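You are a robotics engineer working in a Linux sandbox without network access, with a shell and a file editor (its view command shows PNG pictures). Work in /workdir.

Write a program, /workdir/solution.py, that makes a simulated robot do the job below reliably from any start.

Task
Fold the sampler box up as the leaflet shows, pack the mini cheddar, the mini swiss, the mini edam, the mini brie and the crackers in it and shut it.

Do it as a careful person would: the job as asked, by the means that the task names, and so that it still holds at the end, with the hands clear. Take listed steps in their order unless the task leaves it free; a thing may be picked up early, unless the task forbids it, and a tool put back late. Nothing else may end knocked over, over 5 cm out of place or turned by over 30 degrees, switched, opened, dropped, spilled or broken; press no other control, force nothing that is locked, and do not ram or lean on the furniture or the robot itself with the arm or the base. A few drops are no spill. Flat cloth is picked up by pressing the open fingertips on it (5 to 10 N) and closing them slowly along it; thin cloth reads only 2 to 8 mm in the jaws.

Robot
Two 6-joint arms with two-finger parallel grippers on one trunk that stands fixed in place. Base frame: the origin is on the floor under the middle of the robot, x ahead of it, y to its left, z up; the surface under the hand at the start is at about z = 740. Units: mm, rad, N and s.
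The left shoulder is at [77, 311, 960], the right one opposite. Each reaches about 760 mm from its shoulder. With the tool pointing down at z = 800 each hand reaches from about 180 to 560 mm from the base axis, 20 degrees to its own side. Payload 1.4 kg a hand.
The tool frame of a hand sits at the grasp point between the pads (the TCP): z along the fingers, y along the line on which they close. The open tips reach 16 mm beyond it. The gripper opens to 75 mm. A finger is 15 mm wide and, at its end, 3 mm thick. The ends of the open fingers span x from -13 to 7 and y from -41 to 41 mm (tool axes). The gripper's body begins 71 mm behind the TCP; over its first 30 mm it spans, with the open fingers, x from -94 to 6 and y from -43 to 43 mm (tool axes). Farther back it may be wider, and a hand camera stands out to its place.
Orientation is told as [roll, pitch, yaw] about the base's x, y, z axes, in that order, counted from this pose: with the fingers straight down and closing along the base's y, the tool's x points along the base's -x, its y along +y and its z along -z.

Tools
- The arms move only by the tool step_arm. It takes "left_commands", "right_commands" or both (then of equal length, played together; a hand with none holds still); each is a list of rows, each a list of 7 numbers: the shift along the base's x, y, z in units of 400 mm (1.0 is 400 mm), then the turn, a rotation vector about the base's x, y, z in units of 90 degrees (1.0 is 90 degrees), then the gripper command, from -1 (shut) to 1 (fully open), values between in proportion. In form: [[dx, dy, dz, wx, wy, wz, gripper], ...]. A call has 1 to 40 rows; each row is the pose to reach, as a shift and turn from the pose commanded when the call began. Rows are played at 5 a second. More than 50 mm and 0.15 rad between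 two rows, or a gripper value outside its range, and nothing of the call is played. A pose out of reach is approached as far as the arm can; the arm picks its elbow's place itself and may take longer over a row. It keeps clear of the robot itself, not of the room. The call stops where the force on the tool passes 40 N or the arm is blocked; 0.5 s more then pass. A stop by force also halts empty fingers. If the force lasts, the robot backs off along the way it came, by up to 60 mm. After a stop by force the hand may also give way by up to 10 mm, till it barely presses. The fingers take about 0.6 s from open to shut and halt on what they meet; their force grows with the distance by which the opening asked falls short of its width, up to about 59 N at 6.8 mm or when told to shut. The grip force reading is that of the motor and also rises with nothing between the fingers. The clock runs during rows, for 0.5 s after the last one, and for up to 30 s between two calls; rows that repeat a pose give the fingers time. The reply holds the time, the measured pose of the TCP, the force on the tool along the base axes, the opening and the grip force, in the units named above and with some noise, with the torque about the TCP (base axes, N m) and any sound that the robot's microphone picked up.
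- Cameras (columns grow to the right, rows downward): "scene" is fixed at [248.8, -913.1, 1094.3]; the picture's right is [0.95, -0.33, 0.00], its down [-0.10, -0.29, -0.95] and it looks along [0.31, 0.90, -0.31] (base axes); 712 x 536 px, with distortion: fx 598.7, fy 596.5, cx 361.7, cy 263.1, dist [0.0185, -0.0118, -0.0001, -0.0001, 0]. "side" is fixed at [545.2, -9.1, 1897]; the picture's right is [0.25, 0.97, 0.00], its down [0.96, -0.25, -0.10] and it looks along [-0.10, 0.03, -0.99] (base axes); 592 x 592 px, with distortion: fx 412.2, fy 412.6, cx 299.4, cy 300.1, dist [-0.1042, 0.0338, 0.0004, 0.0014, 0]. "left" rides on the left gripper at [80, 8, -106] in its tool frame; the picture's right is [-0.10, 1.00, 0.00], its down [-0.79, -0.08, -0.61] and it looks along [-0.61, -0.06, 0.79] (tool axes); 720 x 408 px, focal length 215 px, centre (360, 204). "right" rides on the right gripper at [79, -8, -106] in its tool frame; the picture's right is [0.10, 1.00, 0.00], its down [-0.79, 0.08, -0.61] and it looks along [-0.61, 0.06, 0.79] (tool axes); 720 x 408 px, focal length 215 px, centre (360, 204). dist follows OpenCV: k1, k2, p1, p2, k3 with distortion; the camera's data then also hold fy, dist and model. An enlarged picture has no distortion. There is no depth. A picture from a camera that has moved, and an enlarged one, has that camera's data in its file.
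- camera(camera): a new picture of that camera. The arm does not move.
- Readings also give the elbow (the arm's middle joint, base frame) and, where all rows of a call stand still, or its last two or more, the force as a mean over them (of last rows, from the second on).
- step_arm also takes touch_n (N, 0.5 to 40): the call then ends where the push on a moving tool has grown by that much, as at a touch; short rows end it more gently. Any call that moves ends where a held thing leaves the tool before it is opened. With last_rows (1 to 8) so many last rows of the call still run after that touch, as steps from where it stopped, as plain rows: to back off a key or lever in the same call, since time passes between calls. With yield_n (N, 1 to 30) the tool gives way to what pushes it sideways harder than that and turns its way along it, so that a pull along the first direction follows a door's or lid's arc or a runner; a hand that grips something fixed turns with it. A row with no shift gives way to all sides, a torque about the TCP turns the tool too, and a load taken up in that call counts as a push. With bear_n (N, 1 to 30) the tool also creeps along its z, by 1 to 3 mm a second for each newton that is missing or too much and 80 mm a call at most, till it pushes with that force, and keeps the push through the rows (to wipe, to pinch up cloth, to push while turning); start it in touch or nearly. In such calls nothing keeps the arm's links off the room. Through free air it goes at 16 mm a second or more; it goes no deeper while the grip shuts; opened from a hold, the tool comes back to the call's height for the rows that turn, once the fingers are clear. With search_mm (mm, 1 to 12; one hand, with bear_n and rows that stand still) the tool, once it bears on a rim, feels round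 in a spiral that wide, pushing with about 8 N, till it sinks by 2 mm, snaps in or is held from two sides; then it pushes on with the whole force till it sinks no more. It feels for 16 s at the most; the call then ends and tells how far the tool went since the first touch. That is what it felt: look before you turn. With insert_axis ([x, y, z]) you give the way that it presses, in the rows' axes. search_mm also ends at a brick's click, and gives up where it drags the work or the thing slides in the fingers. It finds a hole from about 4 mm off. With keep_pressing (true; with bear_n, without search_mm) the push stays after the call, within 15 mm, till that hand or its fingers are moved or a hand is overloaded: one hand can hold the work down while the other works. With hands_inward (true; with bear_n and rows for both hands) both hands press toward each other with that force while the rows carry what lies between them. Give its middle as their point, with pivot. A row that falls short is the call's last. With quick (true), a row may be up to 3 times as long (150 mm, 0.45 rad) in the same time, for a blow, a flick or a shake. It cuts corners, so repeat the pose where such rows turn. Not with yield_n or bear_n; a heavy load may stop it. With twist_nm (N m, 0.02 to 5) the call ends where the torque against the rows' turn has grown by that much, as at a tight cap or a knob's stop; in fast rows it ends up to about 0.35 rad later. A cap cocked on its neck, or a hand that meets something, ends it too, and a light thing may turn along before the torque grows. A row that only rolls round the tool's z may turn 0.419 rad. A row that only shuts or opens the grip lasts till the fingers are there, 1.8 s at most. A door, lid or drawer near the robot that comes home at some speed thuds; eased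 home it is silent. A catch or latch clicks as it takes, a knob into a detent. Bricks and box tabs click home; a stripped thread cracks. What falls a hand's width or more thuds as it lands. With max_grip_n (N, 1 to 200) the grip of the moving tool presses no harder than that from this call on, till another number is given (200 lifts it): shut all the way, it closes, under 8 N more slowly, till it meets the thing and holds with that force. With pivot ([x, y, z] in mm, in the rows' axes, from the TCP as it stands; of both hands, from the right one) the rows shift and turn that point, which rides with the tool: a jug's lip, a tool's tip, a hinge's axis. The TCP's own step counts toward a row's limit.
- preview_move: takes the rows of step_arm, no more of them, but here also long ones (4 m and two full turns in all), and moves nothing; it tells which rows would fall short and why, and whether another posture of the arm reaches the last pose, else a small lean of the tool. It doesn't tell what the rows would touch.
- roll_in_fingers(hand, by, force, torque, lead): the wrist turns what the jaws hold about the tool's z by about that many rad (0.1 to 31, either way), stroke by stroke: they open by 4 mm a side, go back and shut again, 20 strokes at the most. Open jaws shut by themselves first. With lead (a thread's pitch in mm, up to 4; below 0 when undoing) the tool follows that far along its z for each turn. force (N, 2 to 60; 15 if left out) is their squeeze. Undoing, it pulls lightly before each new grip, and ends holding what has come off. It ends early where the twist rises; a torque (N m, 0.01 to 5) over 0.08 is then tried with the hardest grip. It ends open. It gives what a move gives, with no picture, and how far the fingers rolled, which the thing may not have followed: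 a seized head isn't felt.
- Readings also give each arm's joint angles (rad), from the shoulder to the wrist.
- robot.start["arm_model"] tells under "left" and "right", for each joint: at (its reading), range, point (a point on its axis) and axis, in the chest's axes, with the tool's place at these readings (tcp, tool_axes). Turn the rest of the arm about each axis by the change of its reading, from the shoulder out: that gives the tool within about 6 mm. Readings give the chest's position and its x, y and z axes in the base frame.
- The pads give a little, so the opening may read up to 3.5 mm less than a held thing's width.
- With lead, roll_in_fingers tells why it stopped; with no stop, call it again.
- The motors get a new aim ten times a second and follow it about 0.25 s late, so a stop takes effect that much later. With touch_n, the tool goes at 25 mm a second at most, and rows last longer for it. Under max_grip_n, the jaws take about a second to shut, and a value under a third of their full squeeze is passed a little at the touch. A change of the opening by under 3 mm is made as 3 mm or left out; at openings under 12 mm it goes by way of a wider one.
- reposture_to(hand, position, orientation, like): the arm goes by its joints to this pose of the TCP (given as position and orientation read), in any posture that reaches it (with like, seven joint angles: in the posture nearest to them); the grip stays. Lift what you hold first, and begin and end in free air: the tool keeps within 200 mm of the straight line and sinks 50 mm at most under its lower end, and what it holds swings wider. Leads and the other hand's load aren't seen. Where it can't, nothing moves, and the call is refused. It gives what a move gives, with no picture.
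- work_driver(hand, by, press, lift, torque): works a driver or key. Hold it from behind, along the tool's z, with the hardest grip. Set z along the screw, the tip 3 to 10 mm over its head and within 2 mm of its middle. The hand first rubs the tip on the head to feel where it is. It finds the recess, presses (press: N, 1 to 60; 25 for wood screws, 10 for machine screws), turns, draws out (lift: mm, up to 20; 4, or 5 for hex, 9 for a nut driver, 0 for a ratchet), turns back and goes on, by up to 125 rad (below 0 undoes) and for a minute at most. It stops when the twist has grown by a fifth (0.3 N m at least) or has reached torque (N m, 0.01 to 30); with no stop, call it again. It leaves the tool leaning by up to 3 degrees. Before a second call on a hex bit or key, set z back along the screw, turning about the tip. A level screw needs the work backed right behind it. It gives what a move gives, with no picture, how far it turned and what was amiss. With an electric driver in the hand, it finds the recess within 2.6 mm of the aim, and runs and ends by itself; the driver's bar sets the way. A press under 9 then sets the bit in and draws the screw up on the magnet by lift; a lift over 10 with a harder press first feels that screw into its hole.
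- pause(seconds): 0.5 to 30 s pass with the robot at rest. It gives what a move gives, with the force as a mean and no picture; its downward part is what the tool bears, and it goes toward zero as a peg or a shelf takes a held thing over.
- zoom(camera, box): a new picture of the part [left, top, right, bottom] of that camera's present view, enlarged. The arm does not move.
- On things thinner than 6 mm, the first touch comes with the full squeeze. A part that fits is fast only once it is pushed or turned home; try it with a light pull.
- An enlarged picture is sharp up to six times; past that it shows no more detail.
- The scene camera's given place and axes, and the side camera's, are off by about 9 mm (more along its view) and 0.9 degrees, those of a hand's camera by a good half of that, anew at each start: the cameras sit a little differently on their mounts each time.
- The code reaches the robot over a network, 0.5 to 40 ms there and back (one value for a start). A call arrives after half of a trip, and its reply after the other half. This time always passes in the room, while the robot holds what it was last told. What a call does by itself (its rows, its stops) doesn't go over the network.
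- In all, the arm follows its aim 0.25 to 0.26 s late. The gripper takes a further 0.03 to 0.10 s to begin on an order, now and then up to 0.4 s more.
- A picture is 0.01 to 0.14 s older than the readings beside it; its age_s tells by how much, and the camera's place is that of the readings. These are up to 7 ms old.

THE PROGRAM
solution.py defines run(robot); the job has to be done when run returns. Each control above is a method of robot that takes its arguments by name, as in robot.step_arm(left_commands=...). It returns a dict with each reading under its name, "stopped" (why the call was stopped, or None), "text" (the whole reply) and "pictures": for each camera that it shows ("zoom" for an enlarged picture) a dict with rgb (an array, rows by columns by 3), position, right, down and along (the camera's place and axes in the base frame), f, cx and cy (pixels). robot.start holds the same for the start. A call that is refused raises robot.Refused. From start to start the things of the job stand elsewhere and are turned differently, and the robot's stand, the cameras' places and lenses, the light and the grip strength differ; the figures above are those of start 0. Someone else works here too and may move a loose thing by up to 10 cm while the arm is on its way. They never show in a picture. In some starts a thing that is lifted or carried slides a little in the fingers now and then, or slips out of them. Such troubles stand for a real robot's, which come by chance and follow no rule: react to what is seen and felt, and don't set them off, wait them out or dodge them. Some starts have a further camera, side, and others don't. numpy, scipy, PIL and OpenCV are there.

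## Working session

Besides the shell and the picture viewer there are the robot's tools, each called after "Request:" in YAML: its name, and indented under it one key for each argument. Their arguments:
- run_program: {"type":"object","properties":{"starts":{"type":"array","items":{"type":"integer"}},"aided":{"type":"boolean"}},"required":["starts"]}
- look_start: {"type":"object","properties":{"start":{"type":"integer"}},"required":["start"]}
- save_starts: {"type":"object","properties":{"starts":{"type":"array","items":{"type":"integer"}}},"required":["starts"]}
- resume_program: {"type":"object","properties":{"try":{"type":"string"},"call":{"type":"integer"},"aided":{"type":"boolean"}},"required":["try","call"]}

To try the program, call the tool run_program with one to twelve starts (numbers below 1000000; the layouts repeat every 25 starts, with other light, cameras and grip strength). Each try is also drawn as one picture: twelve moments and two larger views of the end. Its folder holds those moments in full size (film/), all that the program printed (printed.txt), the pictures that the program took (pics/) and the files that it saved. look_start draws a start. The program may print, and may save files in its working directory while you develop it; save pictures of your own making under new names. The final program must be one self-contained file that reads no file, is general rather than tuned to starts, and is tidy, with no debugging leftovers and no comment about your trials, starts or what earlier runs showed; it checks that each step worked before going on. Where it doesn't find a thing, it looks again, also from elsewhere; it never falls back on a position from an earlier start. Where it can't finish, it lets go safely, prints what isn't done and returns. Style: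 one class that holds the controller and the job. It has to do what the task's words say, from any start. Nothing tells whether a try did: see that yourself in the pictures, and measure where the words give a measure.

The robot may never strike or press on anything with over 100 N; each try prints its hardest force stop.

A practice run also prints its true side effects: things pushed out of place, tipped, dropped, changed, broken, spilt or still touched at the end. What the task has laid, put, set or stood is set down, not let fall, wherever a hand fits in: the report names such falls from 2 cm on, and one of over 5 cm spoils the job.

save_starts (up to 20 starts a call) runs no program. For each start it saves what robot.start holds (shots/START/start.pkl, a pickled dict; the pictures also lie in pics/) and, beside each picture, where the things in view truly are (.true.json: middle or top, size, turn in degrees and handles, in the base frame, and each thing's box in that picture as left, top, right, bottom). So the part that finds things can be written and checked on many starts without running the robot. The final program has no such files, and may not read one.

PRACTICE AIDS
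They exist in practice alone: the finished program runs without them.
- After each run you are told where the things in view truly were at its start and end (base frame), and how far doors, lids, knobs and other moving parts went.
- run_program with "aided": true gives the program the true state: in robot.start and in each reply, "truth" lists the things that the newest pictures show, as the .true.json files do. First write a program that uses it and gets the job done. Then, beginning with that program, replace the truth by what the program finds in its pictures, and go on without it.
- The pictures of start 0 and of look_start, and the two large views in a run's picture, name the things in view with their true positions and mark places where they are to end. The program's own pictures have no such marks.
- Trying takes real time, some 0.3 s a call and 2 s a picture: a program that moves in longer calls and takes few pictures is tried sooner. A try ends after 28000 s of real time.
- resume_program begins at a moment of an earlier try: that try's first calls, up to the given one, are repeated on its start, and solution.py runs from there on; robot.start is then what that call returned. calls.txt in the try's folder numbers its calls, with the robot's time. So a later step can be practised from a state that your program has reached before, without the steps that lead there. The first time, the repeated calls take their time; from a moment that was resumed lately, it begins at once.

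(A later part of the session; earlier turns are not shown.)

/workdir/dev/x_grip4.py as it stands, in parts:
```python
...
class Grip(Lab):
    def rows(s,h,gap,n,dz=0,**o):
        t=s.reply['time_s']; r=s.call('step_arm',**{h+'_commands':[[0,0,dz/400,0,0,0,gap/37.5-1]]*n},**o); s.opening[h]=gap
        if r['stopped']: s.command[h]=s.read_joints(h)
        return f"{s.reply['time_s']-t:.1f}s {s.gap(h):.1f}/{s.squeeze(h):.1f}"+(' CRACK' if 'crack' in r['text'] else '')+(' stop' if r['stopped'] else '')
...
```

View /workdir/runs/135_start625/film.png

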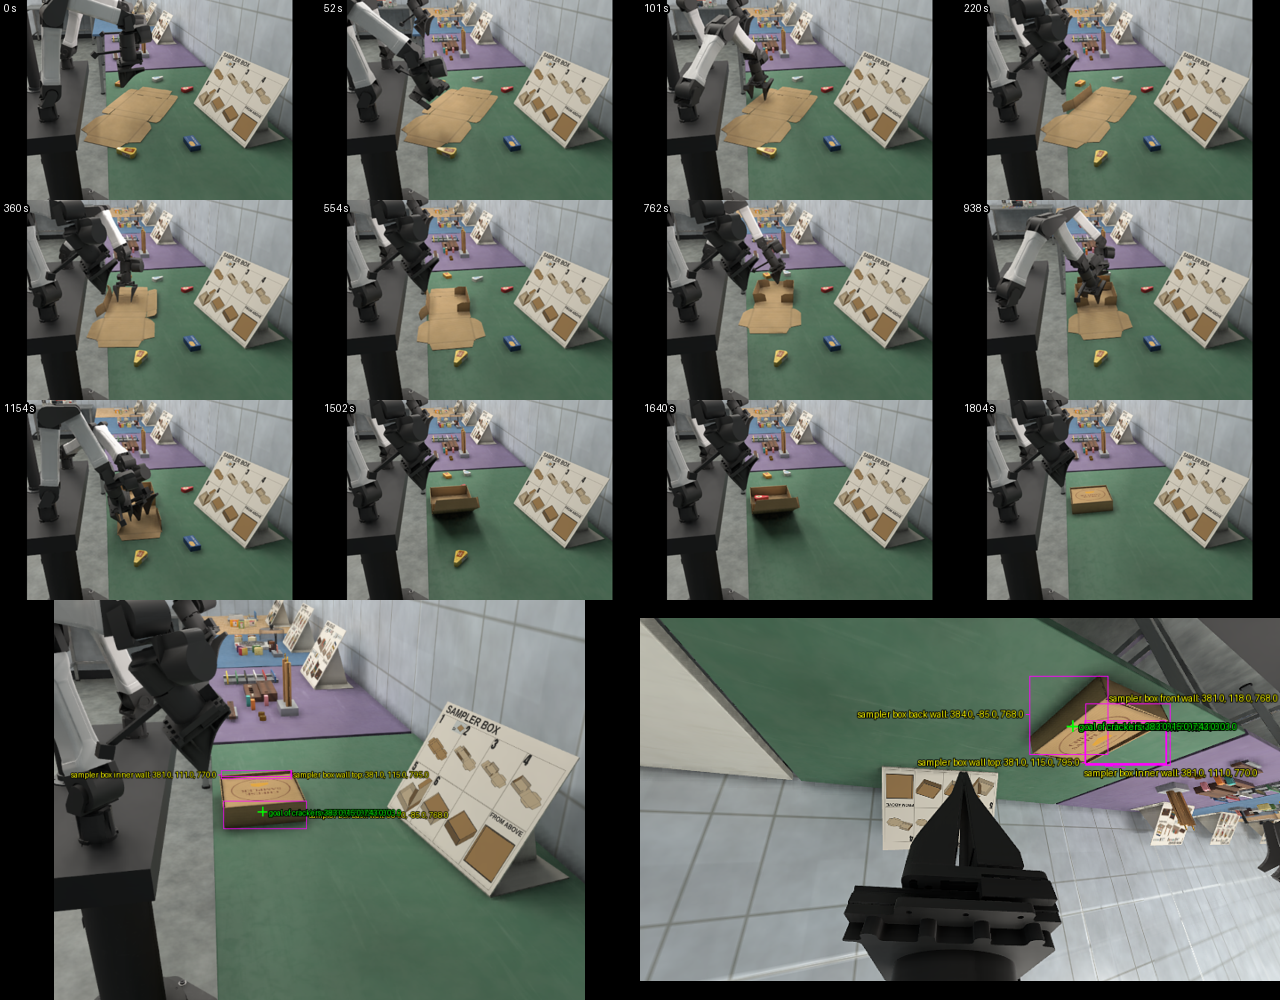

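Request:
run_program:
  starts: [801,805,806,809,821,802,807,812,814,818]
  aided: false

```text
start 801: the program ran to its end; ended at 1879 s after 2380 calls; force stops 1, the hardest at 40 N; side effects: none; picture: runs/136_start801/film.png
truly, at the start (base frame, mm): sampler box middle [494.0, 104.0, 741.0], turned 171.0 degrees; mini cheddar middle [467.0, 421.0, 751.0], turned -42.0 degrees; sampler box inside top [494.0, 102.0, 743.0], turned 171.0 degrees; mini swiss middle [376.0, -403.0, 751.0], turned -103.0 degrees; mini edam middle [569.0, 448.0, 751.0], turned -120.0 degrees; mini brie middle [684.0, 353.0, 751.0], turned -113.0 degrees; crackers middle [493.0, -392.0, 751.0], turned 117.0 degrees; sampler box lid flap middle [436.0, -261.0, 741.0], turned to 0.0 degrees (shut 90.0, open 0.0); sampler box right front ear middle [392.0, 249.0, 741.0], turned to -0.0 degrees (shut 90.0, open 0.0); sampler box lid middle [455.0, -144.0, 741.0], turned to 0.0 degrees (shut 90.0, open 0.0); sampler box right lid wing middle [343.0, -130.0, 741.0], turned to 0.0 degrees (shut 90.0, open 0.0); sampler box inner wall middle [523.0, 289.0, 741.0], turned to 0.0 degrees (shut 90.0, open 0.0); toothpick pot middle [390.0, -850.0, 772.0], turned -90.0 degrees; sampler box left lid wing middle [566.0, -165.0, 741.0], turned to 0.0 degrees (shut 90.0, open 0.0); sampler box wall top middle [518.0, 260.0, 741.0], turned to -0.0 degrees (shut 90.0, open 0.0); sampler box front wall middle [514.0, 231.0, 741.0], turned to -0.0 degrees (shut 90.0, open 0.0)
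truly, at the end (base frame, mm): sampler box middle [416.0, 19.0, 741.0], turned 179.0 degrees; mini cheddar middle [424.0, 20.0, 754.0], turned -2.0 degrees; sampler box inside top [416.0, 17.0, 743.0], turned 179.0 degrees; mini swiss middle [459.0, -32.0, 754.0], turned -2.0 degrees; mini edam middle [368.0, 71.0, 754.0], turned 178.0 degrees; mini brie middle [453.0, 67.0, 754.0], turned -2.0 degrees; crackers middle [371.0, -34.0, 754.0], turned 179.0 degrees; sampler box wall top middle [418.0, 117.0, 795.0], turned to 80.3 degrees (shut 90.0, open 0.0); sampler box right front ear middle [350.0, 118.0, 768.0], turned to 89.6 degrees (shut 90.0, open 0.0); sampler box front wall middle [418.0, 121.0, 768.0], turned to 89.6 degrees (shut 90.0, open 0.0); sampler box inner wall middle [418.0, 113.0, 770.0], turned to 98.8 degrees (shut 90.0, open 0.0); sampler box lid flap middle [418.0, 110.0, 766.0], turned to 87.9 degrees (shut 90.0, open 0.0); sampler box right back ear middle [346.0, -78.0, 768.0], turned to 89.6 degrees (shut 90.0, open 0.0); sampler box back wall middle [414.0, -83.0, 768.0], turned to 89.7 degrees (shut 90.0, open 0.0); sampler box right side middle [319.0, 21.0, 768.0], turned to 89.5 degrees (shut 90.0, open 0.0); sampler box right lid wing middle [325.0, 18.0, 770.0], turned to 93.7 degrees (shut 90.0, open 0.0)
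truly, parts that move: sampler box lid flap turns from 90 (shut) to 0 (open) degrees: 0 at the start, 0 to 112.1 on the way, 87.9 at the end; sampler box right front ear turns from 90 (shut) to 0 (open) degrees: -0 at the start, -74.6 to 172 on the way, 89.6 at the end; sampler box lid turns from 90 (shut) to 0 (open) degrees: 0 at the start, -1.7 to 92.3 on the way, 92.3 at the end; sampler box right lid wing turns from 90 (shut) to 0 (open) degrees: 0 at the start, 0 to 172 on the way, 93.7 at the end; sampler box inner wall turns from 90 (shut) to 0 (open) degrees: 0 at the start, -0.1 to 108.9 on the way, 98.8 at the end; sampler box left lid wing turns from 90 (shut) to 0 (open) degrees: 0 at the start, 0 to 172 on the way, 90.5 at the end; sampler box wall top turns from 90 (shut) to 0 (open) degrees: -0 at the start, -0.5 to 99 on the way, 80.3 at the end; sampler box front wall turns from 90 (shut) to 0 (open) degrees: -0 at the start, -0.1 to 90.7 on the way, 89.6 at the end

start 805: the program ran to its end; ended at 1873 s after 2361 calls; force stops 1, the hardest at 40 N; side effects: none; picture: runs/136_start805/film.png
truly, at the start (base frame, mm): sampler box middle [438.0, 59.0, 741.0], turned -171.0 degrees; mini cheddar middle [356.0, 334.0, 751.0], turned 90.0 degrees; sampler box inside top [438.0, 57.0, 743.0], turned -171.0 degrees; mini swiss middle [461.0, -445.0, 751.0], turned 161.0 degrees; mini edam middle [405.0, 482.0, 751.0], turned 4.0 degrees; mini brie middle [542.0, 371.0, 751.0], turned 10.0 degrees; crackers middle [657.0, -446.0, 751.0], turned -143.0 degrees; sampler box right back ear middle [336.0, -86.0, 741.0], turned to 0.0 degrees (shut 90.0, open 0.0); sampler box right front ear middle [297.0, 166.0, 741.0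], turned to -0.0 degrees (shut 90.0, open 0.0); sampler box front wall middle [418.0, 185.0, 741.0], turned to -0.0 degrees (shut 90.0, open 0.0); sampler box wall top middle [414.0, 215.0, 741.0], turned to -0.0 degrees (shut 90.0, open 0.0); sampler box inner wall middle [409.0, 244.0, 741.0], turned to 0.0 degrees (shut 90.0, open 0.0); sampler box right side middle [316.0, 40.0, 741.0], turned to 0.0 degrees (shut 90.0, open 0.0); sampler box back wall middle [458.0, -68.0, 741.0], turned to -0.0 degrees (shut 90.0, open 0.0); sampler box right lid wing middle [366.0, -211.0, 741.0], turned to 0.0 degrees (shut 90.0, open 0.0); sampler box lid middle [477.0, -190.0, 741.0], turned to 0.0 degrees (shut 90.0, open 0.0)
truly, at the end (base frame, mm): sampler box middle [399.0, 27.0, 741.0], turned -179.0 degrees; mini cheddar middle [408.0, 28.0, 754.0], turned 1.0 degrees; sampler box inside top [399.0, 25.0, 743.0], turned -179.0 degrees; mini swiss middle [353.0, 74.0, 754.0], turned -180.0 degrees; mini edam middle [440.0, -23.0, 754.0], turned 1.0 degrees; mini brie middle [439.0, 74.0, 754.0], turned 0.0 degrees; crackers middle [359.0, -24.0, 754.0], turned -178.0 degrees; sampler box wall top middle [398.0, 126.0, 795.0], turned to 79.5 degrees (shut 90.0, open 0.0); sampler box right front ear middle [330.0, 124.0, 768.0], turned to 89.6 degrees (shut 90.0, open 0.0); sampler box front wall middle [398.0, 129.0, 768.0], turned to 89.6 degrees (shut 90.0, open 0.0); sampler box inner wall middle [398.0, 122.0, 770.0], turned to 99.6 degrees (shut 90.0, open 0.0); sampler box lid flap middle [398.0, 118.0, 766.0], turned to 88.6 degrees (shut 90.0, open 0.0); sampler box right back ear middle [334.0, -72.0, 768.0], turned to 89.8 degrees (shut 90.0, open 0.0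); sampler box back wall middle [401.0, -74.0, 768.0], turned to 90.3 degrees (shut 90.0, open 0.0); sampler box left back ear middle [468.0, -70.0, 768.0], turned to 89.8 degrees (shut 90.0, open 0.0); sampler box right side middle [303.0, 25.0, 768.0], turned to 89.4 degrees (shut 90.0, open 0.0)
truly, parts that move: sampler box right back ear turns from 90 (shut) to 0 (open) degrees: 0 at the start, -63.3 to 172 on the way, 89.8 at the end; sampler box right front ear turns from 90 (shut) to 0 (open) degrees: -0 at the start, -63.4 to 172 on the way, 89.6 at the end; sampler box front wall turns from 90 (shut) to 0 (open) degrees: -0 at the start, -0.8 to 90.5 on the way, 89.6 at the end; sampler box wall top turns from 90 (shut) to 0 (open) degrees: -0 at the start, -0 to 105.1 on the way, 79.5 at the end; sampler box inner wall turns from 90 (shut) to 0 (open) degrees: 0 at the start, 0 to 110.4 on the way, 99.6 at the end; sampler box right side turns from 90 (shut) to 0 (open) degrees: 0 at the start, 0 to 156.4 on the way, 89.4 at the end; sampler box back wall turns from 90 (shut) to 0 (open) degrees: -0 at the start, -0.4 to 90.5 on the way, 90.3 at the end; sampler box right lid wing turns from 90 (shut) to 0 (open) degrees: 0 at the start, 0 to 172 on the way, 93.4 at the end

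start 806: the program ran to its end; ended at 1773 s after 2364 calls; force stops 1, the hardest at 40 N; side effects: none; picture: runs/136_start806/film.png
truly, at the start (base frame, mm): sampler box middle [442.0, 147.0, 741.0], turned 154.0 degrees; mini cheddar middle [364.0, 462.0, 751.0], turned 111.0 degrees; sampler box inside top [441.0, 145.0, 743.0], turned 154.0 degrees; mini swiss middle [462.0, -409.0, 751.0], turned -56.0 degrees; mini edam middle [635.0, 354.0, 751.0], turned -84.0 degrees; mini brie middle [582.0, 525.0, 751.0], turned 88.0 degrees; crackers middle [637.0, -452.0, 751.0], turned -138.0 degrees; sampler box right lid wing middle [230.0, -34.0, 741.0], turned to 0.0 degrees (shut 90.0, open 0.0); sampler box lid middle [334.0, -80.0, 741.0], turned to 0.0 degrees (shut 90.0, open 0.0); sampler box right back ear middle [276.0, 85.0, 741.0], turned to 0.0 degrees (shut 90.0, open 0.0); sampler box back wall middle [387.0, 31.0, 741.0], turned to -0.0 degrees (shut 90.0, open 0.0); sampler box lid flap middle [282.0, -186.0, 741.0], turned to 0.0 degrees (shut 90.0, open 0.0); sampler box left lid wing middle [434.0, -132.0, 741.0], turned to 0.0 degrees (shut 90.0, open 0.0); sampler box left back ear middle [498.0, -21.0, 741.0], turned to 0.0 degrees (shut 90.0, open 0.0); sampler box right side middle [331.0, 200.0, 741.0], turned to 0.0 degrees (shut 90.0, open 0.0); sampler box right front ear middle [386.0, 315.0, 741.0], turned to -0.0 degrees (shut 90.0, open 0.0)
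truly, at the end (base frame, mm): sampler box middle [410.0, 53.0, 741.0], turned -174.0 degrees; mini cheddar middle [419.0, 49.0, 754.0], turned 5.0 degrees; sampler box inside top [410.0, 51.0, 743.0], turned -174.0 degrees; mini swiss middle [451.0, 1.0, 754.0], turned 6.0 degrees; mini edam middle [360.0, 94.0, 754.0], turned -173.0 degrees; mini brie middle [450.0, 101.0, 754.0], turned 2.0 degrees; crackers middle [372.0, -6.0, 754.0], turned -173.0 degrees; sampler box wall top middle [400.0, 151.0, 795.0], turned to 80.8 degrees (shut 90.0, open 0.0); sampler box right front ear middle [333.0, 144.0, 768.0], turned to 89.6 degrees (shut 90.0, open 0.0); sampler box front wall middle [400.0, 154.0, 768.0], turned to 89.5 degrees (shut 90.0, open 0.0); sampler box inner wall middle [401.0, 147.0, 770.0], turned to 98.4 degrees (shut 90.0, open 0.0); sampler box lid flap middle [401.0, 143.0, 766.0], turned to 86.0 degrees (shut 90.0, open 0.0); sampler box right side middle [314.0, 43.0, 768.0], turned to 90.2 degrees (shut 90.0, open 0.0); sampler box lid middle [411.0, 46.0, 791.0], turned to 93.9 degrees (shut 90.0, open 0.0); sampler box right back ear middle [353.0, -52.0, 768.0], turned to 89.5 degrees (shut 90.0, open 0.0); sampler box right lid wing middle [320.0, 40.0, 770.0], turned to 93.7 degrees (shut 90.0, open 0.0)
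truly, parts that move: sampler box right lid wing turns from 90 (shut) to 0 (open) degrees: 0 at the start, 0 to 172 on the way, 93.7 at the end; sampler box lid turns from 90 (shut) to 0 (open) degrees: 0 at the start, -1.8 to 93.9 on the way, 93.9 at the end; sampler box right back ear turns from 90 (shut) to 0 (open) degrees: 0 at the start, -73.9 to 172 on the way, 89.5 at the end; sampler box back wall turns from 90 (shut) to 0 (open) degrees: -0 at the start, -0.6 to 90.5 on the way, 88 at the end; sampler box lid flap turns from 90 (shut) to 0 (open) degrees: 0 at the start, 0 to 112.8 on the way, 86 at the end; sampler box left lid wing turns from 90 (shut) to 0 (open) degrees: 0 at the start, 0 to 172 on the way, 90.5 at the end; sampler box left back ear turns from 90 (shut) to 0 (open) degrees: 0 at the start, -55.1 to 172 on the way, 89.5 at the end; sampler box right side turns from 90 (shut) to 0 (open) degrees: 0 at the start, 0 to 159.7 on the way, 90.2 at the end

start 809: the program ran to its end; ended at 2174 s after 2644 calls; force stops 0; side effects: none; picture: runs/136_start809/film.png
truly, at the start (base frame, mm): sampler box middle [490.0, 57.0, 741.0], turned -171.0 degrees; mini cheddar middle [504.0, 468.0, 751.0], turned -63.0 degrees; sampler box inside top [490.0, 56.0, 743.0], turned -171.0 degrees; mini swiss middle [416.0, -429.0, 751.0], turned 102.0 degrees; mini edam middle [402.0, 340.0, 751.0], turned 66.0 degrees; mini brie middle [787.0, 362.0, 751.0], turned 114.0 degrees; crackers middle [608.0, -464.0, 751.0], turned -58.0 degrees; sampler box right lid wing middle [419.0, -212.0, 741.0], turned to 0.0 degrees (shut 90.0, open 0.0); sampler box lid flap middle [548.0, -308.0, 741.0], turned to 0.0 degrees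 (shut 90.0, open 0.0); sampler box inner wall middle [461.0, 243.0, 741.0], turned to 0.0 degrees (shut 90.0, open 0.0); sampler box right front ear middle [349.0, 164.0, 741.0], turned to -0.0 degrees (shut 90.0, open 0.0); sampler box wall top middle [465.0, 214.0, 741.0], turned to -0.0 degrees (shut 90.0, open 0.0); sampler box lid middle [530.0, -191.0, 741.0], turned to 0.0 degrees (shut 90.0, open 0.0); sampler box right back ear middle [389.0, -88.0, 741.0], turned to 0.0 degrees (shut 90.0, open 0.0); sampler box front wall middle [470.0, 184.0, 741.0], turned to -0.0 degrees (shut 90.0, open 0.0)
truly, at the end (base frame, mm): sampler box middle [408.0, 18.0, 741.0], turned 179.0 degrees; mini cheddar middle [418.0, 15.0, 754.0], turned 180.0 degrees; sampler box inside top [408.0, 16.0, 743.0], turned 179.0 degrees; mini swiss middle [444.0, -35.0, 754.0], turned -1.0 degrees; mini edam middle [365.0, 66.0, 754.0], turned -180.0 degrees; mini brie middle [451.0, 66.0, 754.0], turned -1.0 degrees; crackers middle [366.0, -31.0, 754.0], turned 0.0 degrees; sampler box right front ear middle [342.0, 117.0, 768.0], turned to 89.6 degrees (shut 90.0, open 0.0); sampler box wall top middle [410.0, 117.0, 795.0], turned to 78.8 degrees (shut 90.0, open 0.0); sampler box front wall middle [410.0, 120.0, 768.0], turned to 89.6 degrees (shut 90.0, open 0.0); sampler box inner wall middle [410.0, 113.0, 770.0], turned to 100.3 degrees (shut 90.0, open 0.0); sampler box lid flap middle [410.0, 109.0, 766.0], turned to 88.3 degrees (shut 90.0, open 0.0); sampler box right back ear middle [340.0, -79.0, 768.0], turned to 89.6 degrees (shut 90.0, open 0.0); sampler box back wall middle [407.0, -83.0, 768.0], turned to 90.0 degrees (shut 90.0, open 0.0); sampler box left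 front ear middle [477.0, 116.0, 768.0], turned to 89.6 degrees (shut 90.0, open 0.0); sampler box left back ear middle [474.0, -81.0, 768.0], turned to 89.6 degrees (shut 90.0, open 0.0)
truly, parts that move: sampler box right lid wing turns from 90 (shut) to 0 (open) degrees: 0 at the start, 0 to 172 on the way, 97 at the end; sampler box lid flap turns from 90 (shut) to 0 (open) degrees: 0 at the start, 0 to 116.7 on the way, 88.3 at the end; sampler box inner wall turns from 90 (shut) to 0 (open) degrees: 0 at the start, -0.1 to 111 on the way, 100.3 at the end; sampler box right front ear turns from 90 (shut) to 0 (open) degrees: -0 at the start, -75.1 to 172 on the way, 89.6 at the end; sampler box wall top turns from 90 (shut) to 0 (open) degrees: -0 at the start, -0.4 to 103.3 on the way, 78.8 at the end; sampler box lid turns from 90 (shut) to 0 (open) degrees: 0 at the start, -1.5 to 92 on the way, 92 at the end; sampler box right back ear turns from 90 (shut) to 0 (open) degrees: 0 at the start, -75.1 to 172 on the way, 89.6 at the end; sampler box front wall turns from 90 (shut) to 0 (open) degrees: -0 at the start, -0.1 to 91.4 on the way, 89.6 at the end

start 821: the program ran to its end; ended at 1819 s after 2346 calls; force stops 1, the hardest at 40 N; side effects: none; picture: runs/136_start821/film.png
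truly, at the start (base frame, mm): sampler box middle [453.0, 47.0, 741.0], turned -167.0 degrees; mini cheddar middle [384.0, 391.0, 751.0], turned 61.0 degrees; sampler box inside top [454.0, 45.0, 743.0], turned -167.0 degrees; mini swiss middle [405.0, -410.0, 751.0], turned 57.0 degrees; mini edam middle [603.0, 318.0, 751.0], turned -105.0 degrees; mini brie middle [693.0, 305.0, 751.0], turned 84.0 degrees; crackers middle [700.0, -395.0, 751.0], turned -177.0 degrees; sampler box right back ear middle [363.0, -106.0, 741.0], turned to 0.0 degrees (shut 90.0, open 0.0); sampler box right lid wing middle [402.0, -227.0, 741.0], turned to 0.0 degrees (shut 90.0, open 0.0); sampler box right side middle [333.0, 18.0, 741.0], turned to 0.0 degrees (shut 90.0, open 0.0); sampler box back wall middle [483.0, -78.0, 741.0], turned to -0.0 degrees (shut 90.0, open 0.0); sampler box lid middle [511.0, -198.0, 741.0], turned to 0.0 degrees (shut 90.0, open 0.0); sampler box right front ear middle [304.0, 142.0, 741.0], turned to -0.0 degrees (shut 90.0, open 0.0); sampler box lid flap middle [538.0, -313.0, 741.0], turned to 0.0 degrees (shut 90.0, open 0.0); sampler box inner wall middle [410.0, 229.0, 741.0], turned to 0.0 degrees (shut 90.0, open 0.0); sampler box left back ear middle [602.0, -49.0, 741.0], turned to 0.0 degrees (shut 90.0, open 0.0)
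truly, at the end (base frame, mm): sampler box middle [402.0, 24.0, 741.0], turned -179.0 degrees; mini cheddar middle [416.0, 23.0, 754.0], turned 180.0 degrees; sampler box inside top [402.0, 22.0, 743.0], turned -179.0 degrees; mini swiss middle [443.0, -25.0, 754.0], turned 1.0 degrees; mini edam middle [362.0, 69.0, 754.0], turned 180.0 degrees; mini brie middle [445.0, 72.0, 754.0], turned -1.0 degrees; crackers middle [360.0, -29.0, 754.0], turned -177.0 degrees; sampler box wall top middle [401.0, 123.0, 795.0], turned to 80.4 degrees (shut 90.0, open 0.0); sampler box right front ear middle [333.0, 121.0, 768.0], turned to 89.6 degrees (shut 90.0, open 0.0); sampler box front wall middle [400.0, 126.0, 768.0], turned to 89.5 degrees (shut 90.0, open 0.0); sampler box inner wall middle [401.0, 119.0, 770.0], turned to 98.7 degrees (shut 90.0, open 0.0); sampler box lid flap middle [401.0, 115.0, 766.0], turned to 88.6 degrees (shut 90.0, open 0.0); sampler box right back ear middle [336.0, -75.0, 768.0], turned to 89.8 degrees (shut 90.0, open 0.0); sampler box back wall middle [404.0, -77.0, 768.0], turned to 90.3 degrees (shut 90.0, open 0.0); sampler box left back ear middle [471.0, -73.0, 768.0], turned to 89.8 degrees (shut 90.0, open 0.0); sampler box right side middle [305.0, 23.0, 768.0], turned to 89.4 degrees (shut 90.0, open 0.0)
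truly, parts that move: sampler box right back ear turns from 90 (shut) to 0 (open) degrees: 0 at the start, -76.4 to 172 on the way, 89.8 at the end; sampler box right lid wing turns from 90 (shut) to 0 (open) degrees: 0 at the start, 0 to 172 on the way, 88.1 at the end; sampler box right side turns from 90 (shut) to 0 (open) degrees: 0 at the start, 0 to 160.5 on the way, 89.4 at the end; sampler box back wall turns from 90 (shut) to 0 (open) degrees: -0 at the start, -0.5 to 90.5 on the way, 90.3 at the end; sampler box lid turns from 90 (shut) to 0 (open) degrees: 0 at the start, -1.8 to 91.7 on the way, 91.7 at the end; sampler box right front ear turns from 90 (shut) to 0 (open) degrees: -0 at the start, -76.5 to 172 on the way, 89.6 at the end; sampler box lid flap turns from 90 (shut) to 0 (open) degrees: 0 at the start, 0 to 110.8 on the way, 88.6 at the end; sampler box inner wall turns from 90 (shut) to 0 (open) degrees: 0 at the start, -0.1 to 109.6 on the way, 98.7 at the end

start 802: the program ran to its end; ended at 1721 s after 2243 calls; force stops 0; side effects: none; picture: runs/136_start802/film.png
truly, at the start (base frame, mm): sampler box middle [425.0, 175.0, 741.0], turned 171.0 degrees; mini cheddar middle [343.0, 463.0, 751.0], turned -178.0 degrees; sampler box inside top [425.0, 174.0, 743.0], turned 171.0 degrees; mini swiss middle [614.0, -177.0, 751.0], turned -42.0 degrees; mini edam middle [471.0, 564.0, 751.0], turned -122.0 degrees; mini brie middle [695.0, 445.0, 751.0], turned -143.0 degrees; crackers middle [382.0, -305.0, 751.0], turned 34.0 degrees; sampler box right side middle [303.0, 195.0, 741.0], turned to 0.0 degrees (shut 90.0, open 0.0); sampler box right front ear middle [324.0, 321.0, 741.0], turned to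 -0.0 degrees (shut 90.0, open 0.0); sampler box front wall middle [446.0, 302.0, 741.0], turned to -0.0 degrees (shut 90.0, open 0.0); sampler box wall top middle [450.0, 331.0, 741.0], turned to -0.0 degrees (shut 90.0, open 0.0); sampler box right back ear middle [283.0, 69.0, 741.0], turned to 0.0 degrees (shut 90.0, open 0.0); sampler box inner wall middle [455.0, 360.0, 741.0], turned to -0.0 degrees (shut 90.0, open 0.0); sampler box back wall middle [404.0, 49.0, 741.0], turned to -0.0 degrees (shut 90.0, open 0.0); sampler box lid flap middle [365.0, -190.0, 741.0], turned to 0.0 degrees (shut 90.0, open 0.0); sampler box left side middle [546.0, 155.0, 741.0], turned to 0.0 degrees (shut 90.0, open 0.0)
truly, at the end (base frame, mm): sampler box middle [389.0, 22.0, 741.0], turned -179.0 degrees; mini cheddar middle [400.0, 20.0, 754.0], turned -180.0 degrees; sampler box inside top [389.0, 20.0, 743.0], turned -179.0 degrees; mini swiss middle [428.0, -29.0, 754.0], turned 3.0 degrees; mini edam middle [345.0, 69.0, 754.0], turned 179.0 degrees; mini brie middle [429.0, 69.0, 754.0], turned -1.0 degrees; crackers middle [344.0, -31.0, 754.0], turned 2.0 degrees; sampler box wall top middle [387.0, 120.0, 795.0], turned to 80.0 degrees (shut 90.0, open 0.0); sampler box right front ear middle [320.0, 119.0, 768.0], turned to 89.6 degrees (shut 90.0, open 0.0); sampler box front wall middle [387.0, 124.0, 768.0], turned to 89.6 degrees (shut 90.0, open 0.0); sampler box inner wall middle [387.0, 117.0, 770.0], turned to 99.1 degrees (shut 90.0, open 0.0); sampler box lid flap middle [388.0, 113.0, 766.0], turned to 88.3 degrees (shut 90.0, open 0.0); sampler box right back ear middle [323.0, -77.0, 768.0], turned to 89.6 degrees (shut 90.0, open 0.0); sampler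 box back wall middle [390.0, -80.0, 768.0], turned to 90.0 degrees (shut 90.0, open 0.0); sampler box right side middle [292.0, 21.0, 768.0], turned to 89.4 degrees (shut 90.0, open 0.0); sampler box left back ear middle [458.0, -75.0, 768.0], turned to 89.6 degrees (shut 90.0, open 0.0)
truly, parts that move: sampler box right side turns from 90 (shut) to 0 (open) degrees: 0 at the start, 0 to 154.7 on the way, 89.4 at the end; sampler box right front ear turns from 90 (shut) to 0 (open) degrees: -0 at the start, -54.3 to 172 on the way, 89.6 at the end; sampler box front wall turns from 90 (shut) to 0 (open) degrees: -0 at the start, -0.9 to 91.3 on the way, 89.6 at the end; sampler box wall top turns from 90 (shut) to 0 (open) degrees: -0 at the start, -0 to 98.2 on the way, 80 at the end; sampler box right back ear turns from 90 (shut) to 0 (open) degrees: 0 at the start, -54.3 to 172 on the way, 89.6 at the end; sampler box inner wall turns from 90 (shut) to 0 (open) degrees: -0 at the start, -0.1 to 110.3 on the way, 99.1 at the end; sampler box back wall turns from 90 (shut) to 0 (open) degrees: -0 at the start, -0.7 to 90.5 on the way, 90 at the end; sampler box lid flap turns from 90 (shut) to 0 (open) degrees: 0 at the start, 0 to 113.6 on the way, 88.3 at the end

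start 807: the program ran to its end; ended at 1848 s after 2388 calls; force stops 0; side effects: none; picture: runs/136_start807/film.png
truly, at the start (base frame, mm): sampler box middle [474.0, 11.0, 741.0], turned 174.0 degrees; mini cheddar middle [609.0, 429.0, 751.0], turned -100.0 degrees; sampler box inside top [474.0, 9.0, 743.0], turned 174.0 degrees; mini swiss middle [480.0, -457.0, 751.0], turned 2.0 degrees; mini edam middle [393.0, 354.0, 751.0], turned 70.0 degrees; mini brie middle [656.0, 258.0, 751.0], turned -13.0 degrees; crackers middle [312.0, -428.0, 751.0], turned -160.0 degrees; sampler box lid flap middle [435.0, -357.0, 741.0], turned to 0.0 degrees (shut 90.0, open 0.0); sampler box right lid wing middle [334.0, -230.0, 741.0], turned to 0.0 degrees (shut 90.0, open 0.0); sampler box lid middle [447.0, -239.0, 741.0], turned to 0.0 degrees (shut 90.0, open 0.0); sampler box left lid wing middle [559.0, -254.0, 741.0], turned to 0.0 degrees (shut 90.0, open 0.0); toothpick pot middle [340.0, -900.0, 772.0], turned -90.0 degrees; sampler box inner wall middle [494.0, 198.0, 741.0], turned to 0.0 degrees (shut 90.0, open 0.0); tasting sign middle [424.0, -910.0, 781.0], turned -90.0 degrees; sampler box right front ear middle [365.0, 151.0, 741.0], turned to -0.0 degrees (shut 90.0, open 0.0)
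truly, at the end (base frame, mm): sampler box middle [391.0, 20.0, 741.0], turned -180.0 degrees; mini cheddar middle [402.0, 19.0, 754.0], turned 178.0 degrees; sampler box inside top [391.0, 18.0, 743.0], turned -180.0 degrees; mini swiss middle [431.0, -28.0, 754.0], turned -1.0 degrees; mini edam middle [351.0, 65.0, 754.0], turned 177.0 degrees; mini brie middle [438.0, 69.0, 754.0], turned -3.0 degrees; crackers middle [352.0, -31.0, 754.0], turned -180.0 degrees; sampler box wall top middle [391.0, 118.0, 795.0], turned to 81.0 degrees (shut 90.0, open 0.0); sampler box right front ear middle [323.0, 118.0, 768.0], turned to 89.6 degrees (shut 90.0, open 0.0); sampler box front wall middle [391.0, 121.0, 768.0], turned to 89.5 degrees (shut 90.0, open 0.0); sampler box inner wall middle [391.0, 114.0, 769.0], turned to 98.2 degrees (shut 90.0, open 0.0); sampler box lid flap middle [391.0, 111.0, 766.0], turned to 88.6 degrees (shut 90.0, open 0.0); sampler box right back ear middle [324.0, -79.0, 768.0], turned to 89.8 degrees (shut 90.0, open 0.0); sampler box back wall middle [391.0, -82.0, 768.0], turned to 90.3 degrees (shut 90.0, open 0.0); sampler box left back ear middle [459.0, -78.0, 768.0], turned to 89.8 degrees (shut 90.0, open 0.0); sampler box right side middle [294.0, 19.0, 768.0], turned to 89.4 degrees (shut 90.0, open 0.0)
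truly, parts that move: sampler box lid flap turns from 90 (shut) to 0 (open) degrees: 0 at the start, 0 to 112.4 on the way, 88.6 at the end; sampler box right lid wing turns from 90 (shut) to 0 (open) degrees: 0 at the start, 0 to 172 on the way, 88.1 at the end; sampler box lid turns from 90 (shut) to 0 (open) degrees: 0 at the start, -1.6 to 91.7 on the way, 91.7 at the end; sampler box left lid wing turns from 90 (shut) to 0 (open) degrees: 0 at the start, 0 to 172 on the way, 97.1 at the end; sampler box inner wall turns from 90 (shut) to 0 (open) degrees: 0 at the start, -0.1 to 109 on the way, 98.2 at the end; sampler box right front ear turns from 90 (shut) to 0 (open) degrees: -0 at the start, -75.9 to 172 on the way, 89.6 at the end; sampler box wall top turns from 90 (shut) to 0 (open) degrees: -0 at the start, -0.2 to 103.4 on the way, 81 at the end; sampler box front wall turns from 90 (shut) to 0 (open) degrees: -0 at the start, -0.1 to 91.8 on the way, 89.5 at the end

start 812: the program ran to its end; ended at 2070 s after 2566 calls; force stops 1, the hardest at 40 N; side effects: none; picture: runs/136_start812/film.png
truly, at the start (base frame, mm): sampler box middle [369.0, 131.0, 741.0], turned -165.0 degrees; mini cheddar middle [345.0, 432.0, 751.0], turned -4.0 degrees; sampler box inside top [369.0, 129.0, 743.0], turned -165.0 degrees; mini swiss middle [311.0, -275.0, 751.0], turned -152.0 degrees; mini edam middle [326.0, 520.0, 751.0], turned 56.0 degrees; mini brie middle [459.0, 601.0, 751.0], turned 132.0 degrees; crackers middle [448.0, -350.0, 751.0], turned 170.0 degrees; sampler box inner wall middle [319.0, 311.0, 741.0], turned to 0.0 degrees (shut 90.0, open 0.0); sampler box wall top middle [327.0, 283.0, 741.0], turned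 to -0.0 degrees (shut 90.0, open 0.0); sampler box front wall middle [335.0, 254.0, 741.0], turned to -0.0 degrees (shut 90.0, open 0.0); sampler box left front ear middle [454.0, 286.0, 741.0], turned to -0.0 degrees (shut 90.0, open 0.0); sampler box right front ear middle [217.0, 221.0, 741.0], turned to -0.0 degrees (shut 90.0, open 0.0); sampler box lid flap middle [467.0, -226.0, 741.0], turned to 0.0 degrees (shut 90.0, open 0.0); sampler box right lid wing middle [328.0, -145.0, 741.0], turned to 0.0 degrees (shut 90.0, open 0.0); sampler box left side middle [488.0, 163.0, 741.0], turned to 0.0 degrees (shut 90.0, open 0.0); sampler box right side middle [250.0, 98.0, 741.0], turned to 0.0 degrees (shut 90.0, open 0.0)
truly, at the end (base frame, mm): sampler box middle [393.0, 22.0, 741.0], turned -179.0 degrees; mini cheddar middle [403.0, 22.0, 754.0], turned 0.0 degrees; sampler box inside top [393.0, 20.0, 743.0], turned -179.0 degrees; mini swiss middle [351.0, 68.0, 754.0], turned -179.0 degrees; mini edam middle [432.0, -26.0, 754.0], turned 0.0 degrees; mini brie middle [432.0, 69.0, 754.0], turned 0.0 degrees; crackers middle [351.0, -31.0, 754.0], turned 1.0 degrees; sampler box wall top middle [392.0, 120.0, 795.0], turned to 80.6 degrees (shut 90.0, open 0.0); sampler box right front ear middle [325.0, 119.0, 768.0], turned to 89.6 degrees (shut 90.0, open 0.0); sampler box front wall middle [392.0, 124.0, 768.0], turned to 89.5 degrees (shut 90.0, open 0.0); sampler box inner wall middle [392.0, 117.0, 770.0], turned to 98.5 degrees (shut 90.0, open 0.0); sampler box lid flap middle [392.0, 113.0, 766.0], turned to 88.3 degrees (shut 90.0, open 0.0); sampler box right back ear middle [327.0, -77.0, 768.0], turned to 89.7 degrees (shut 90.0, open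 0.0); sampler box back wall middle [395.0, -80.0, 768.0], turned to 90.1 degrees (shut 90.0, open 0.0); sampler box left back ear middle [462.0, -76.0, 768.0], turned to 89.7 degrees (shut 90.0, open 0.0); sampler box right side middle [297.0, 21.0, 768.0], turned to 89.4 degrees (shut 90.0, open 0.0)
truly, parts that move: sampler box inner wall turns from 90 (shut) to 0 (open) degrees: 0 at the start, -0.1 to 101.6 on the way, 98.5 at the end; sampler box wall top turns from 90 (shut) to 0 (open) degrees: -0 at the start, -0.7 to 100.1 on the way, 80.6 at the end; sampler box front wall turns from 90 (shut) to 0 (open) degrees: -0 at the start, -0.1 to 90.5 on the way, 89.5 at the end; sampler box left front ear turns from 90 (shut) to 0 (open) degrees: -0 at the start, -57.5 to 172 on the way, 89.6 at the end; sampler box right front ear turns from 90 (shut) to 0 (open) degrees: -0 at the start, -76.2 to 172 on the way, 89.6 at the end; sampler box lid flap turns from 90 (shut) to 0 (open) degrees: 0 at the start, 0 to 110 on the way, 88.3 at the end; sampler box right lid wing turns from 90 (shut) to 0 (open) degrees: 0 at the start, 0 to 172 on the way, 93.3 at the end; sampler box left side turns from 90 (shut) to 0 (open) degrees: 0 at the start, 0 to 155.9 on the way, 89.4 at the end

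start 814: the program ran to its end; ended at 1743 s after 2249 calls; force stops 0; side effects: none; picture: runs/136_start814/film.png
truly, at the start (base frame, mm): sampler box middle [462.0, -8.0, 741.0], turned 165.0 degrees; mini cheddar middle [487.0, 313.0, 751.0], turned -31.0 degrees; sampler box inside top [461.0, -10.0, 743.0], turned 165.0 degrees; mini swiss middle [360.0, -484.0, 751.0], turned 29.0 degrees; mini edam middle [682.0, 220.0, 751.0], turned 51.0 degrees; mini brie middle [621.0, 350.0, 751.0], turned -131.0 degrees; crackers middle [605.0, -541.0, 751.0], turned 144.0 degrees; sampler box right back ear middle [309.0, -99.0, 741.0], turned to 0.0 degrees (shut 90.0, open 0.0); sampler box right lid wing middle [286.0, -225.0, 741.0], turned to 0.0 degrees (shut 90.0, open 0.0); sampler box back wall middle [428.0, -132.0, 741.0], turned to -0.0 degrees (shut 90.0, open 0.0); sampler box lid middle [396.0, -251.0, 741.0], turned to 0.0 degrees (shut 90.0, open 0.0); sampler box right side middle [343.0, 24.0, 741.0], turned to 0.0 degrees (shut 90.0, open 0.0); sampler box lid flap middle [364.0, -365.0, 741.0], turned to 0.0 degrees (shut 90.0, open 0.0); sampler box left lid wing middle [504.0, -284.0, 741.0], turned to 0.0 degrees (shut 90.0, open 0.0); sampler box left back ear middle [547.0, -164.0, 741.0], turned to 0.0 degrees (shut 90.0, open 0.0); sampler box left side middle [581.0, -41.0, 741.0], turned to 0.0 degrees (shut 90.0, open 0.0)
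truly, at the end (base frame, mm): sampler box middle [392.0, 22.0, 741.0], turned -179.0 degrees; mini cheddar middle [403.0, 22.0, 754.0], turned 0.0 degrees; sampler box inside top [392.0, 21.0, 743.0], turned -179.0 degrees; mini swiss middle [432.0, -24.0, 754.0], turned 1.0 degrees; mini edam middle [431.0, 69.0, 754.0], turned 0.0 degrees; mini brie middle [350.0, 69.0, 754.0], turned -179.0 degrees; crackers middle [347.0, -28.0, 754.0], turned -179.0 degrees; sampler box wall top middle [390.0, 121.0, 795.0], turned to 80.9 degrees (shut 90.0, open 0.0); sampler box right front ear middle [323.0, 120.0, 768.0], turned to 89.6 degrees (shut 90.0, open 0.0); sampler box front wall middle [390.0, 124.0, 768.0], turned to 89.5 degrees (shut 90.0, open 0.0); sampler box inner wall middle [390.0, 117.0, 769.0], turned to 98.2 degrees (shut 90.0, open 0.0); sampler box lid flap middle [390.0, 113.0, 766.0], turned to 85.7 degrees (shut 90.0, open 0.0); sampler box right back ear middle [326.0, -77.0, 768.0], turned to 89.5 degrees (shut 90.0, open 0.0); sampler box back wall middle [393.0, -80.0, 768.0], turned to 87.8 degrees (shut 90.0, open 0.0)
truly, parts that move: sampler box right back ear turns from 90 (shut) to 0 (open) degrees: 0 at the start, -73.2 to 171.5 on the way, 89.5 at the end; sampler box right lid wing turns from 90 (shut) to 0 (open) degrees: 0 at the start, 0 to 172 on the way, 88.1 at the end; sampler box back wall turns from 90 (shut) to 0 (open) degrees: -0 at the start, -0.6 to 90.5 on the way, 87.8 at the end; sampler box lid turns from 90 (shut) to 0 (open) degrees: 0 at the start, -1.7 to 94.2 on the way, 94.2 at the end; sampler box right side turns from 90 (shut) to 0 (open) degrees: 0 at the start, 0 to 159.1 on the way, 89.7 at the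 end; sampler box lid flap turns from 90 (shut) to 0 (open) degrees: 0 at the start, 0 to 115.1 on the way, 85.7 at the end; sampler box left lid wing turns from 90 (shut) to 0 (open) degrees: 0 at the start, 0 to 172 on the way, 99.8 at the end; sampler box left back ear turns from 90 (shut) to 0 (open) degrees: 0 at the start, -73.9 to 167.5 on the way, 89.5 at the end

start 818: the program ran to its end; ended at 1723 s after 2231 calls; force stops 0; side effects: none; picture: runs/136_start818/film.png
truly, at the start (base frame, mm): sampler box middle [457.0, 105.0, 741.0], turned 176.0 degrees; mini cheddar middle [676.0, 394.0, 751.0], turned 152.0 degrees; sampler box inside top [457.0, 104.0, 743.0], turned 176.0 degrees; mini swiss middle [365.0, -424.0, 751.0], turned 167.0 degrees; mini edam middle [548.0, 463.0, 751.0], turned -150.0 degrees; mini brie middle [418.0, 430.0, 751.0], turned -96.0 degrees; crackers middle [546.0, -354.0, 751.0], turned -103.0 degrees; sampler box lid flap middle [428.0, -263.0, 741.0], turned to 0.0 degrees (shut 90.0, open 0.0); sampler box right lid wing middle [325.0, -140.0, 741.0], turned to 0.0 degrees (shut 90.0, open 0.0); sampler box right front ear middle [344.0, 242.0, 741.0], turned to -0.0 degrees (shut 90.0, open 0.0); sampler box inner wall middle [471.0, 292.0, 741.0], turned to 0.0 degrees (shut 90.0, open 0.0); sampler box lid middle [437.0, -145.0, 741.0], turned to 0.0 degrees (shut 90.0, open 0.0); sampler box wall top middle [469.0, 263.0, 741.0], turned to -0.0 degrees (shut 90.0, open 0.0); sampler box front wall middle [467.0, 233.0, 741.0], turned to -0.0 degrees (shut 90.0, open 0.0)
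truly, at the end (base frame, mm): sampler box middle [406.0, 25.0, 741.0], turned 180.0 degrees; mini cheddar middle [415.0, 26.0, 754.0], turned 0.0 degrees; sampler box inside top [406.0, 24.0, 743.0], turned 180.0 degrees; mini swiss middle [445.0, -24.0, 754.0], turned -1.0 degrees; mini edam middle [362.0, 74.0, 754.0], turned 175.0 degrees; mini brie middle [442.0, 75.0, 754.0], turned -2.0 degrees; crackers middle [361.0, -25.0, 754.0], turned 179.0 degrees; sampler box wall top middle [407.0, 124.0, 795.0], turned to 80.6 degrees (shut 90.0, open 0.0); sampler box right front ear middle [339.0, 124.0, 768.0], turned to 89.6 degrees (shut 90.0, open 0.0); sampler box front wall middle [407.0, 127.0, 768.0], turned to 89.5 degrees (shut 90.0, open 0.0); sampler box inner wall middle [406.0, 120.0, 770.0], turned to 98.5 degrees (shut 90.0, open 0.0); sampler box lid flap middle [406.0, 116.0, 766.0], turned to 87.1 degrees (shut 90.0, open 0.0); sampler box right back ear middle [338.0, -73.0, 768.0], turned to 89.5 degrees (shut 90.0, open 0.0); sampler box back wall middle [406.0, -77.0, 768.0], turned to 89.0 degrees (shut 90.0, open 0.0); sampler box left back ear middle [473.0, -73.0, 768.0], turned to 89.5 degrees (shut 90.0, open 0.0)
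truly, parts that move: sampler box lid flap turns from 90 (shut) to 0 (open) degrees: 0 at the start, 0 to 112.8 on the way, 87.1 at the end; sampler box right lid wing turns from 90 (shut) to 0 (open) degrees: 0 at the start, 0 to 171.8 on the way, 93.3 at the end; sampler box right front ear turns from 90 (shut) to 0 (open) degrees: -0 at the start, -75.4 to 161.6 on the way, 89.6 at the end; sampler box inner wall turns from 90 (shut) to 0 (open) degrees: 0 at the start, -0.1 to 109.5 on the way, 98.5 at the end; sampler box lid turns from 90 (shut) to 0 (open) degrees: 0 at the start, -1.5 to 93 on the way, 93 at the end; sampler box wall top turns from 90 (shut) to 0 (open) degrees: -0 at the start, -0.8 to 97.9 on the way, 80.6 at the end; sampler box front wall turns from 90 (shut) to 0 (open) degrees: -0 at the start, -0.1 to 91.2 on the way, 89.5 at the end; sampler box right side turns from 90 (shut) to 0 (open) degrees: 0 at the start, 0 to 160.1 on the way, 89.5 at the end
```

```bash
cd /workdir; cmp solution.py dev/final_136.py && echo same; for d in runs/136_start*; do echo "$d printed=$(wc -c < $d/printed.txt) $(ls $d | tr '\n' ' ')"; done; ls runs/136_start801/film | tr '\n' ' '; awk '{print $4,$5,$6,$7,$8}' runs/136_start801/calls.txt | sort | uniq -c | sort -rn | head; ls runs/136_start801/pics | tail -8; cat dev/strip.py
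```

```text
same
runs/136_start801 printed=0 calls.txt film film.png pics printed.txt solution.py 
runs/136_start802 printed=0 calls.txt film film.png pics printed.txt solution.py 
runs/136_start805 printed=0 calls.txt film film.png pics printed.txt solution.py 
runs/136_start806 printed=0 calls.txt film film.png pics printed.txt solution.py 
runs/136_start807 printed=0 calls.txt film film.png pics printed.txt solution.py 
runs/136_start809 printed=0 calls.txt film film.png pics printed.txt solution.py 
runs/136_start812 printed=0 calls.txt film film.png pics printed.txt solution.py 
runs/136_start814 printed=0 calls.txt film film.png pics printed.txt solution.py 
runs/136_start818 printed=0 calls.txt film film.png pics printed.txt solution.py 
runs/136_start821 printed=0 calls.txt film film.png pics printed.txt solution.py 
00_0s.png 01_86s.png 02_212s.png 03_450s.png 04_614s.png 05_825s.png 06_995s.png 07_1188s.png 08_1372s.png 09_1544s.png 10_1675s.png 11_1879s.png    1008 step_arm    
   1008 preview_move    
    186 zoom    
    170 camera    
      8 reposture_to    
986_zoom.json
986_zoom.png
987_scene.json
987_scene.png
988_side.json
988_side.png
991_right.json
991_right.png
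"""python strip.py RUN_startS t0 t1 [regex of camera]: the program's pictures between two times"""
import cv2,glob,numpy as np,re,sys
d='/workdir/runs/'+sys.argv[1]; t0,t1=map(float,sys.argv[2:4]); pat=sys.argv[4] if sys.argv[4:] else '.'
looks=[float(c[1]) for c in map(str.split,open(d+'/calls.txt')) if c[3] in('camera','zoom')]
fs=sorted(glob.glob(d+'/pics/*.png'),key=lambda f:int(f.split('/')[-1].split('_')[0]))[4:]
tiles=[]
for t,f in zip(looks,fs):
    if t0<=t<=t1 and re.search(pat,f.split('/')[-1]):
        im=cv2.resize(cv2.imread(f),(480,330)); cv2.putText(im,f'{t:.0f} '+f.split('_')[-1][:-4],(8,28),0,.9,(0,255,255),2); tiles.append(im)
tiles=tiles[:16]; tiles+=[tiles[0]*0]*(-len(tiles)%4)
cv2.imwrite('/workdir/dev/m.png',np.vstack([np.hstack(tiles[i:i+4]) for i in range(0,len(tiles),4)]))
```

```bash
cd /workdir/dev; cat > cyc.py <<'E'
import cv2,glob,numpy as np,sys,re
ends=[];rows=[]
for d in sorted(glob.glob(f'/workdir/runs/{sys.argv[1]}_start*')):
    calls=[l.split() for l in open(d+'/calls.txt')]
    fs=sorted(glob.glob(d+'/pics/*.png'),key=lambda f:int(f.split('/')[-1].split('_')[0]))[4:]
    it=iter(fs); seq=[]
    for c in calls:
        if c[3] in('camera','zoom'): f=next(it); seq.append((float(c[1]),f.split('_')[-1][:-4],f))
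        elif c[3]=='step_arm': seq.append((float(c[1]),'m',None))
    sides=[(t,f) for t,k,f in seq if k=='side']
    # goods by colour in the overhead picture
    def blobs(f):
        im=cv2.GaussianBlur(cv2.imread(f).astype(np.float32),(0,0),1); return im
    s=''.join({'m':'.','zoom':'z','scene':'S','side':'O','left':'L','right':'R'}[k] for _,k,_ in seq)
    cyc=[(m.start(),m.group()) for m in re.finditer(r'Sz?Oz?[^S]*',s)]
    print(d[-3:],' '.join(f"{seq[i][0]:.0f}:{re.sub('[Sz O.]','',g)}{g.count('.')}" for i,g in cyc[-14:]))
    zs=[f for _,k,f in seq if k=='zoom'][-4:-2]
    ends.append(np.vstack([cv2.putText(cv2.resize(cv2.imread(f),(300,230)),d[-3:],(6,24),0,.8,(0,255,255),2) for f in zs]))
    pick=sides[-8:]
    rows.append(np.hstack([cv2.putText(cv2.resize(cv2.imread(f)[170:420,90:510],(210,125)),f'{d[-3:]} {t:.0f}',(3,13),0,.45,(0,255,255),1) for t,f in pick]))
cv2.imwrite('e.png',np.vstack([np.hstack(ends[:5]),np.hstack(ends[5:])])); cv2.imwrite('m.png',np.vstack(rows))
E
python cyc.py 136
```

```text
801 1284:LR37 1342:R14 1372:LR31 1423:LR27 1469:LR31 1518:L16 1544:RR21 1585:LL20 1622:RR20 1660:L4 1675:LRL20 1715:LL20 1753:LL20 1790:LR61
802 1162:L14 1186:R14 1216:LR28 1262:LR29 1310:LR29 1358:L16 1382:RR25 1424:LL20 1463:R9 1486:RR20 1524:L18 1560:LL23 1604:LL18 1640:LR55
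805 1297:L12 1318:R15 1349:LR31 1401:LR27 1447:LR30 1496:L14 1520:R9 1540:R17 1578:RR21 1618:LL23 1663:RR14 1698:LL25 1744:LL20 1787:LR58
806 1196:R18 1228:LR24 1270:LR26 1314:LR32 1364:L16 1388:R9 1409:RR24 1449:L9 1474:LL20 1512:RR17 1550:L17 1584:LL20 1626:LL20 1666:LR76
807 1324:LR28 1370:LR28 1416:LR29 1463:L16 1488:RR20 1523:LL14 1554:RR19 1590:L18 1626:LL23 1668:L4 1684:L4 1701:L9 1723:LL20 1762:LR61
809 1597:L13 1619:R15 1648:LR28 1694:LR28 1740:LR29 1788:L15 1812:RR25 1854:LL16 1891:RR21 1932:L9 1961:L19 2005:LL18 2045:LL14 2083:LR64
812 1508:R14 1537:LR31 1585:LR26 1630:LR32 1680:L14 1704:RR18 1740:L4 1753:L4 1769:LL20 1812:RR21 1855:L21 1895:LL26 1942:LL20 1979:LR65
814 1176:L14 1199:R15 1231:LR29 1278:LR27 1324:LR33 1376:L13 1398:RR22 1440:L9 1464:LL17 1500:RR24 1545:L20 1580:LL20 1617:LL19 1656:LR60
818 1169:R18 1201:LR27 1247:LR23 1288:LR33 1340:L13 1363:RR25 1407:L4 1420:LL17 1458:R13 1489:RR20 1527:LL20 1565:L17 1597:LL20 1635:LR64
821 1217:LR31 1267:LR25 1311:LR33 1364:L15 1388:R21 1425:RR27 1470:L20 1505:LL21 1544:RR22 1586:L9 1612:L21 1656:LL19 1694:LL16 1728:LR62
```

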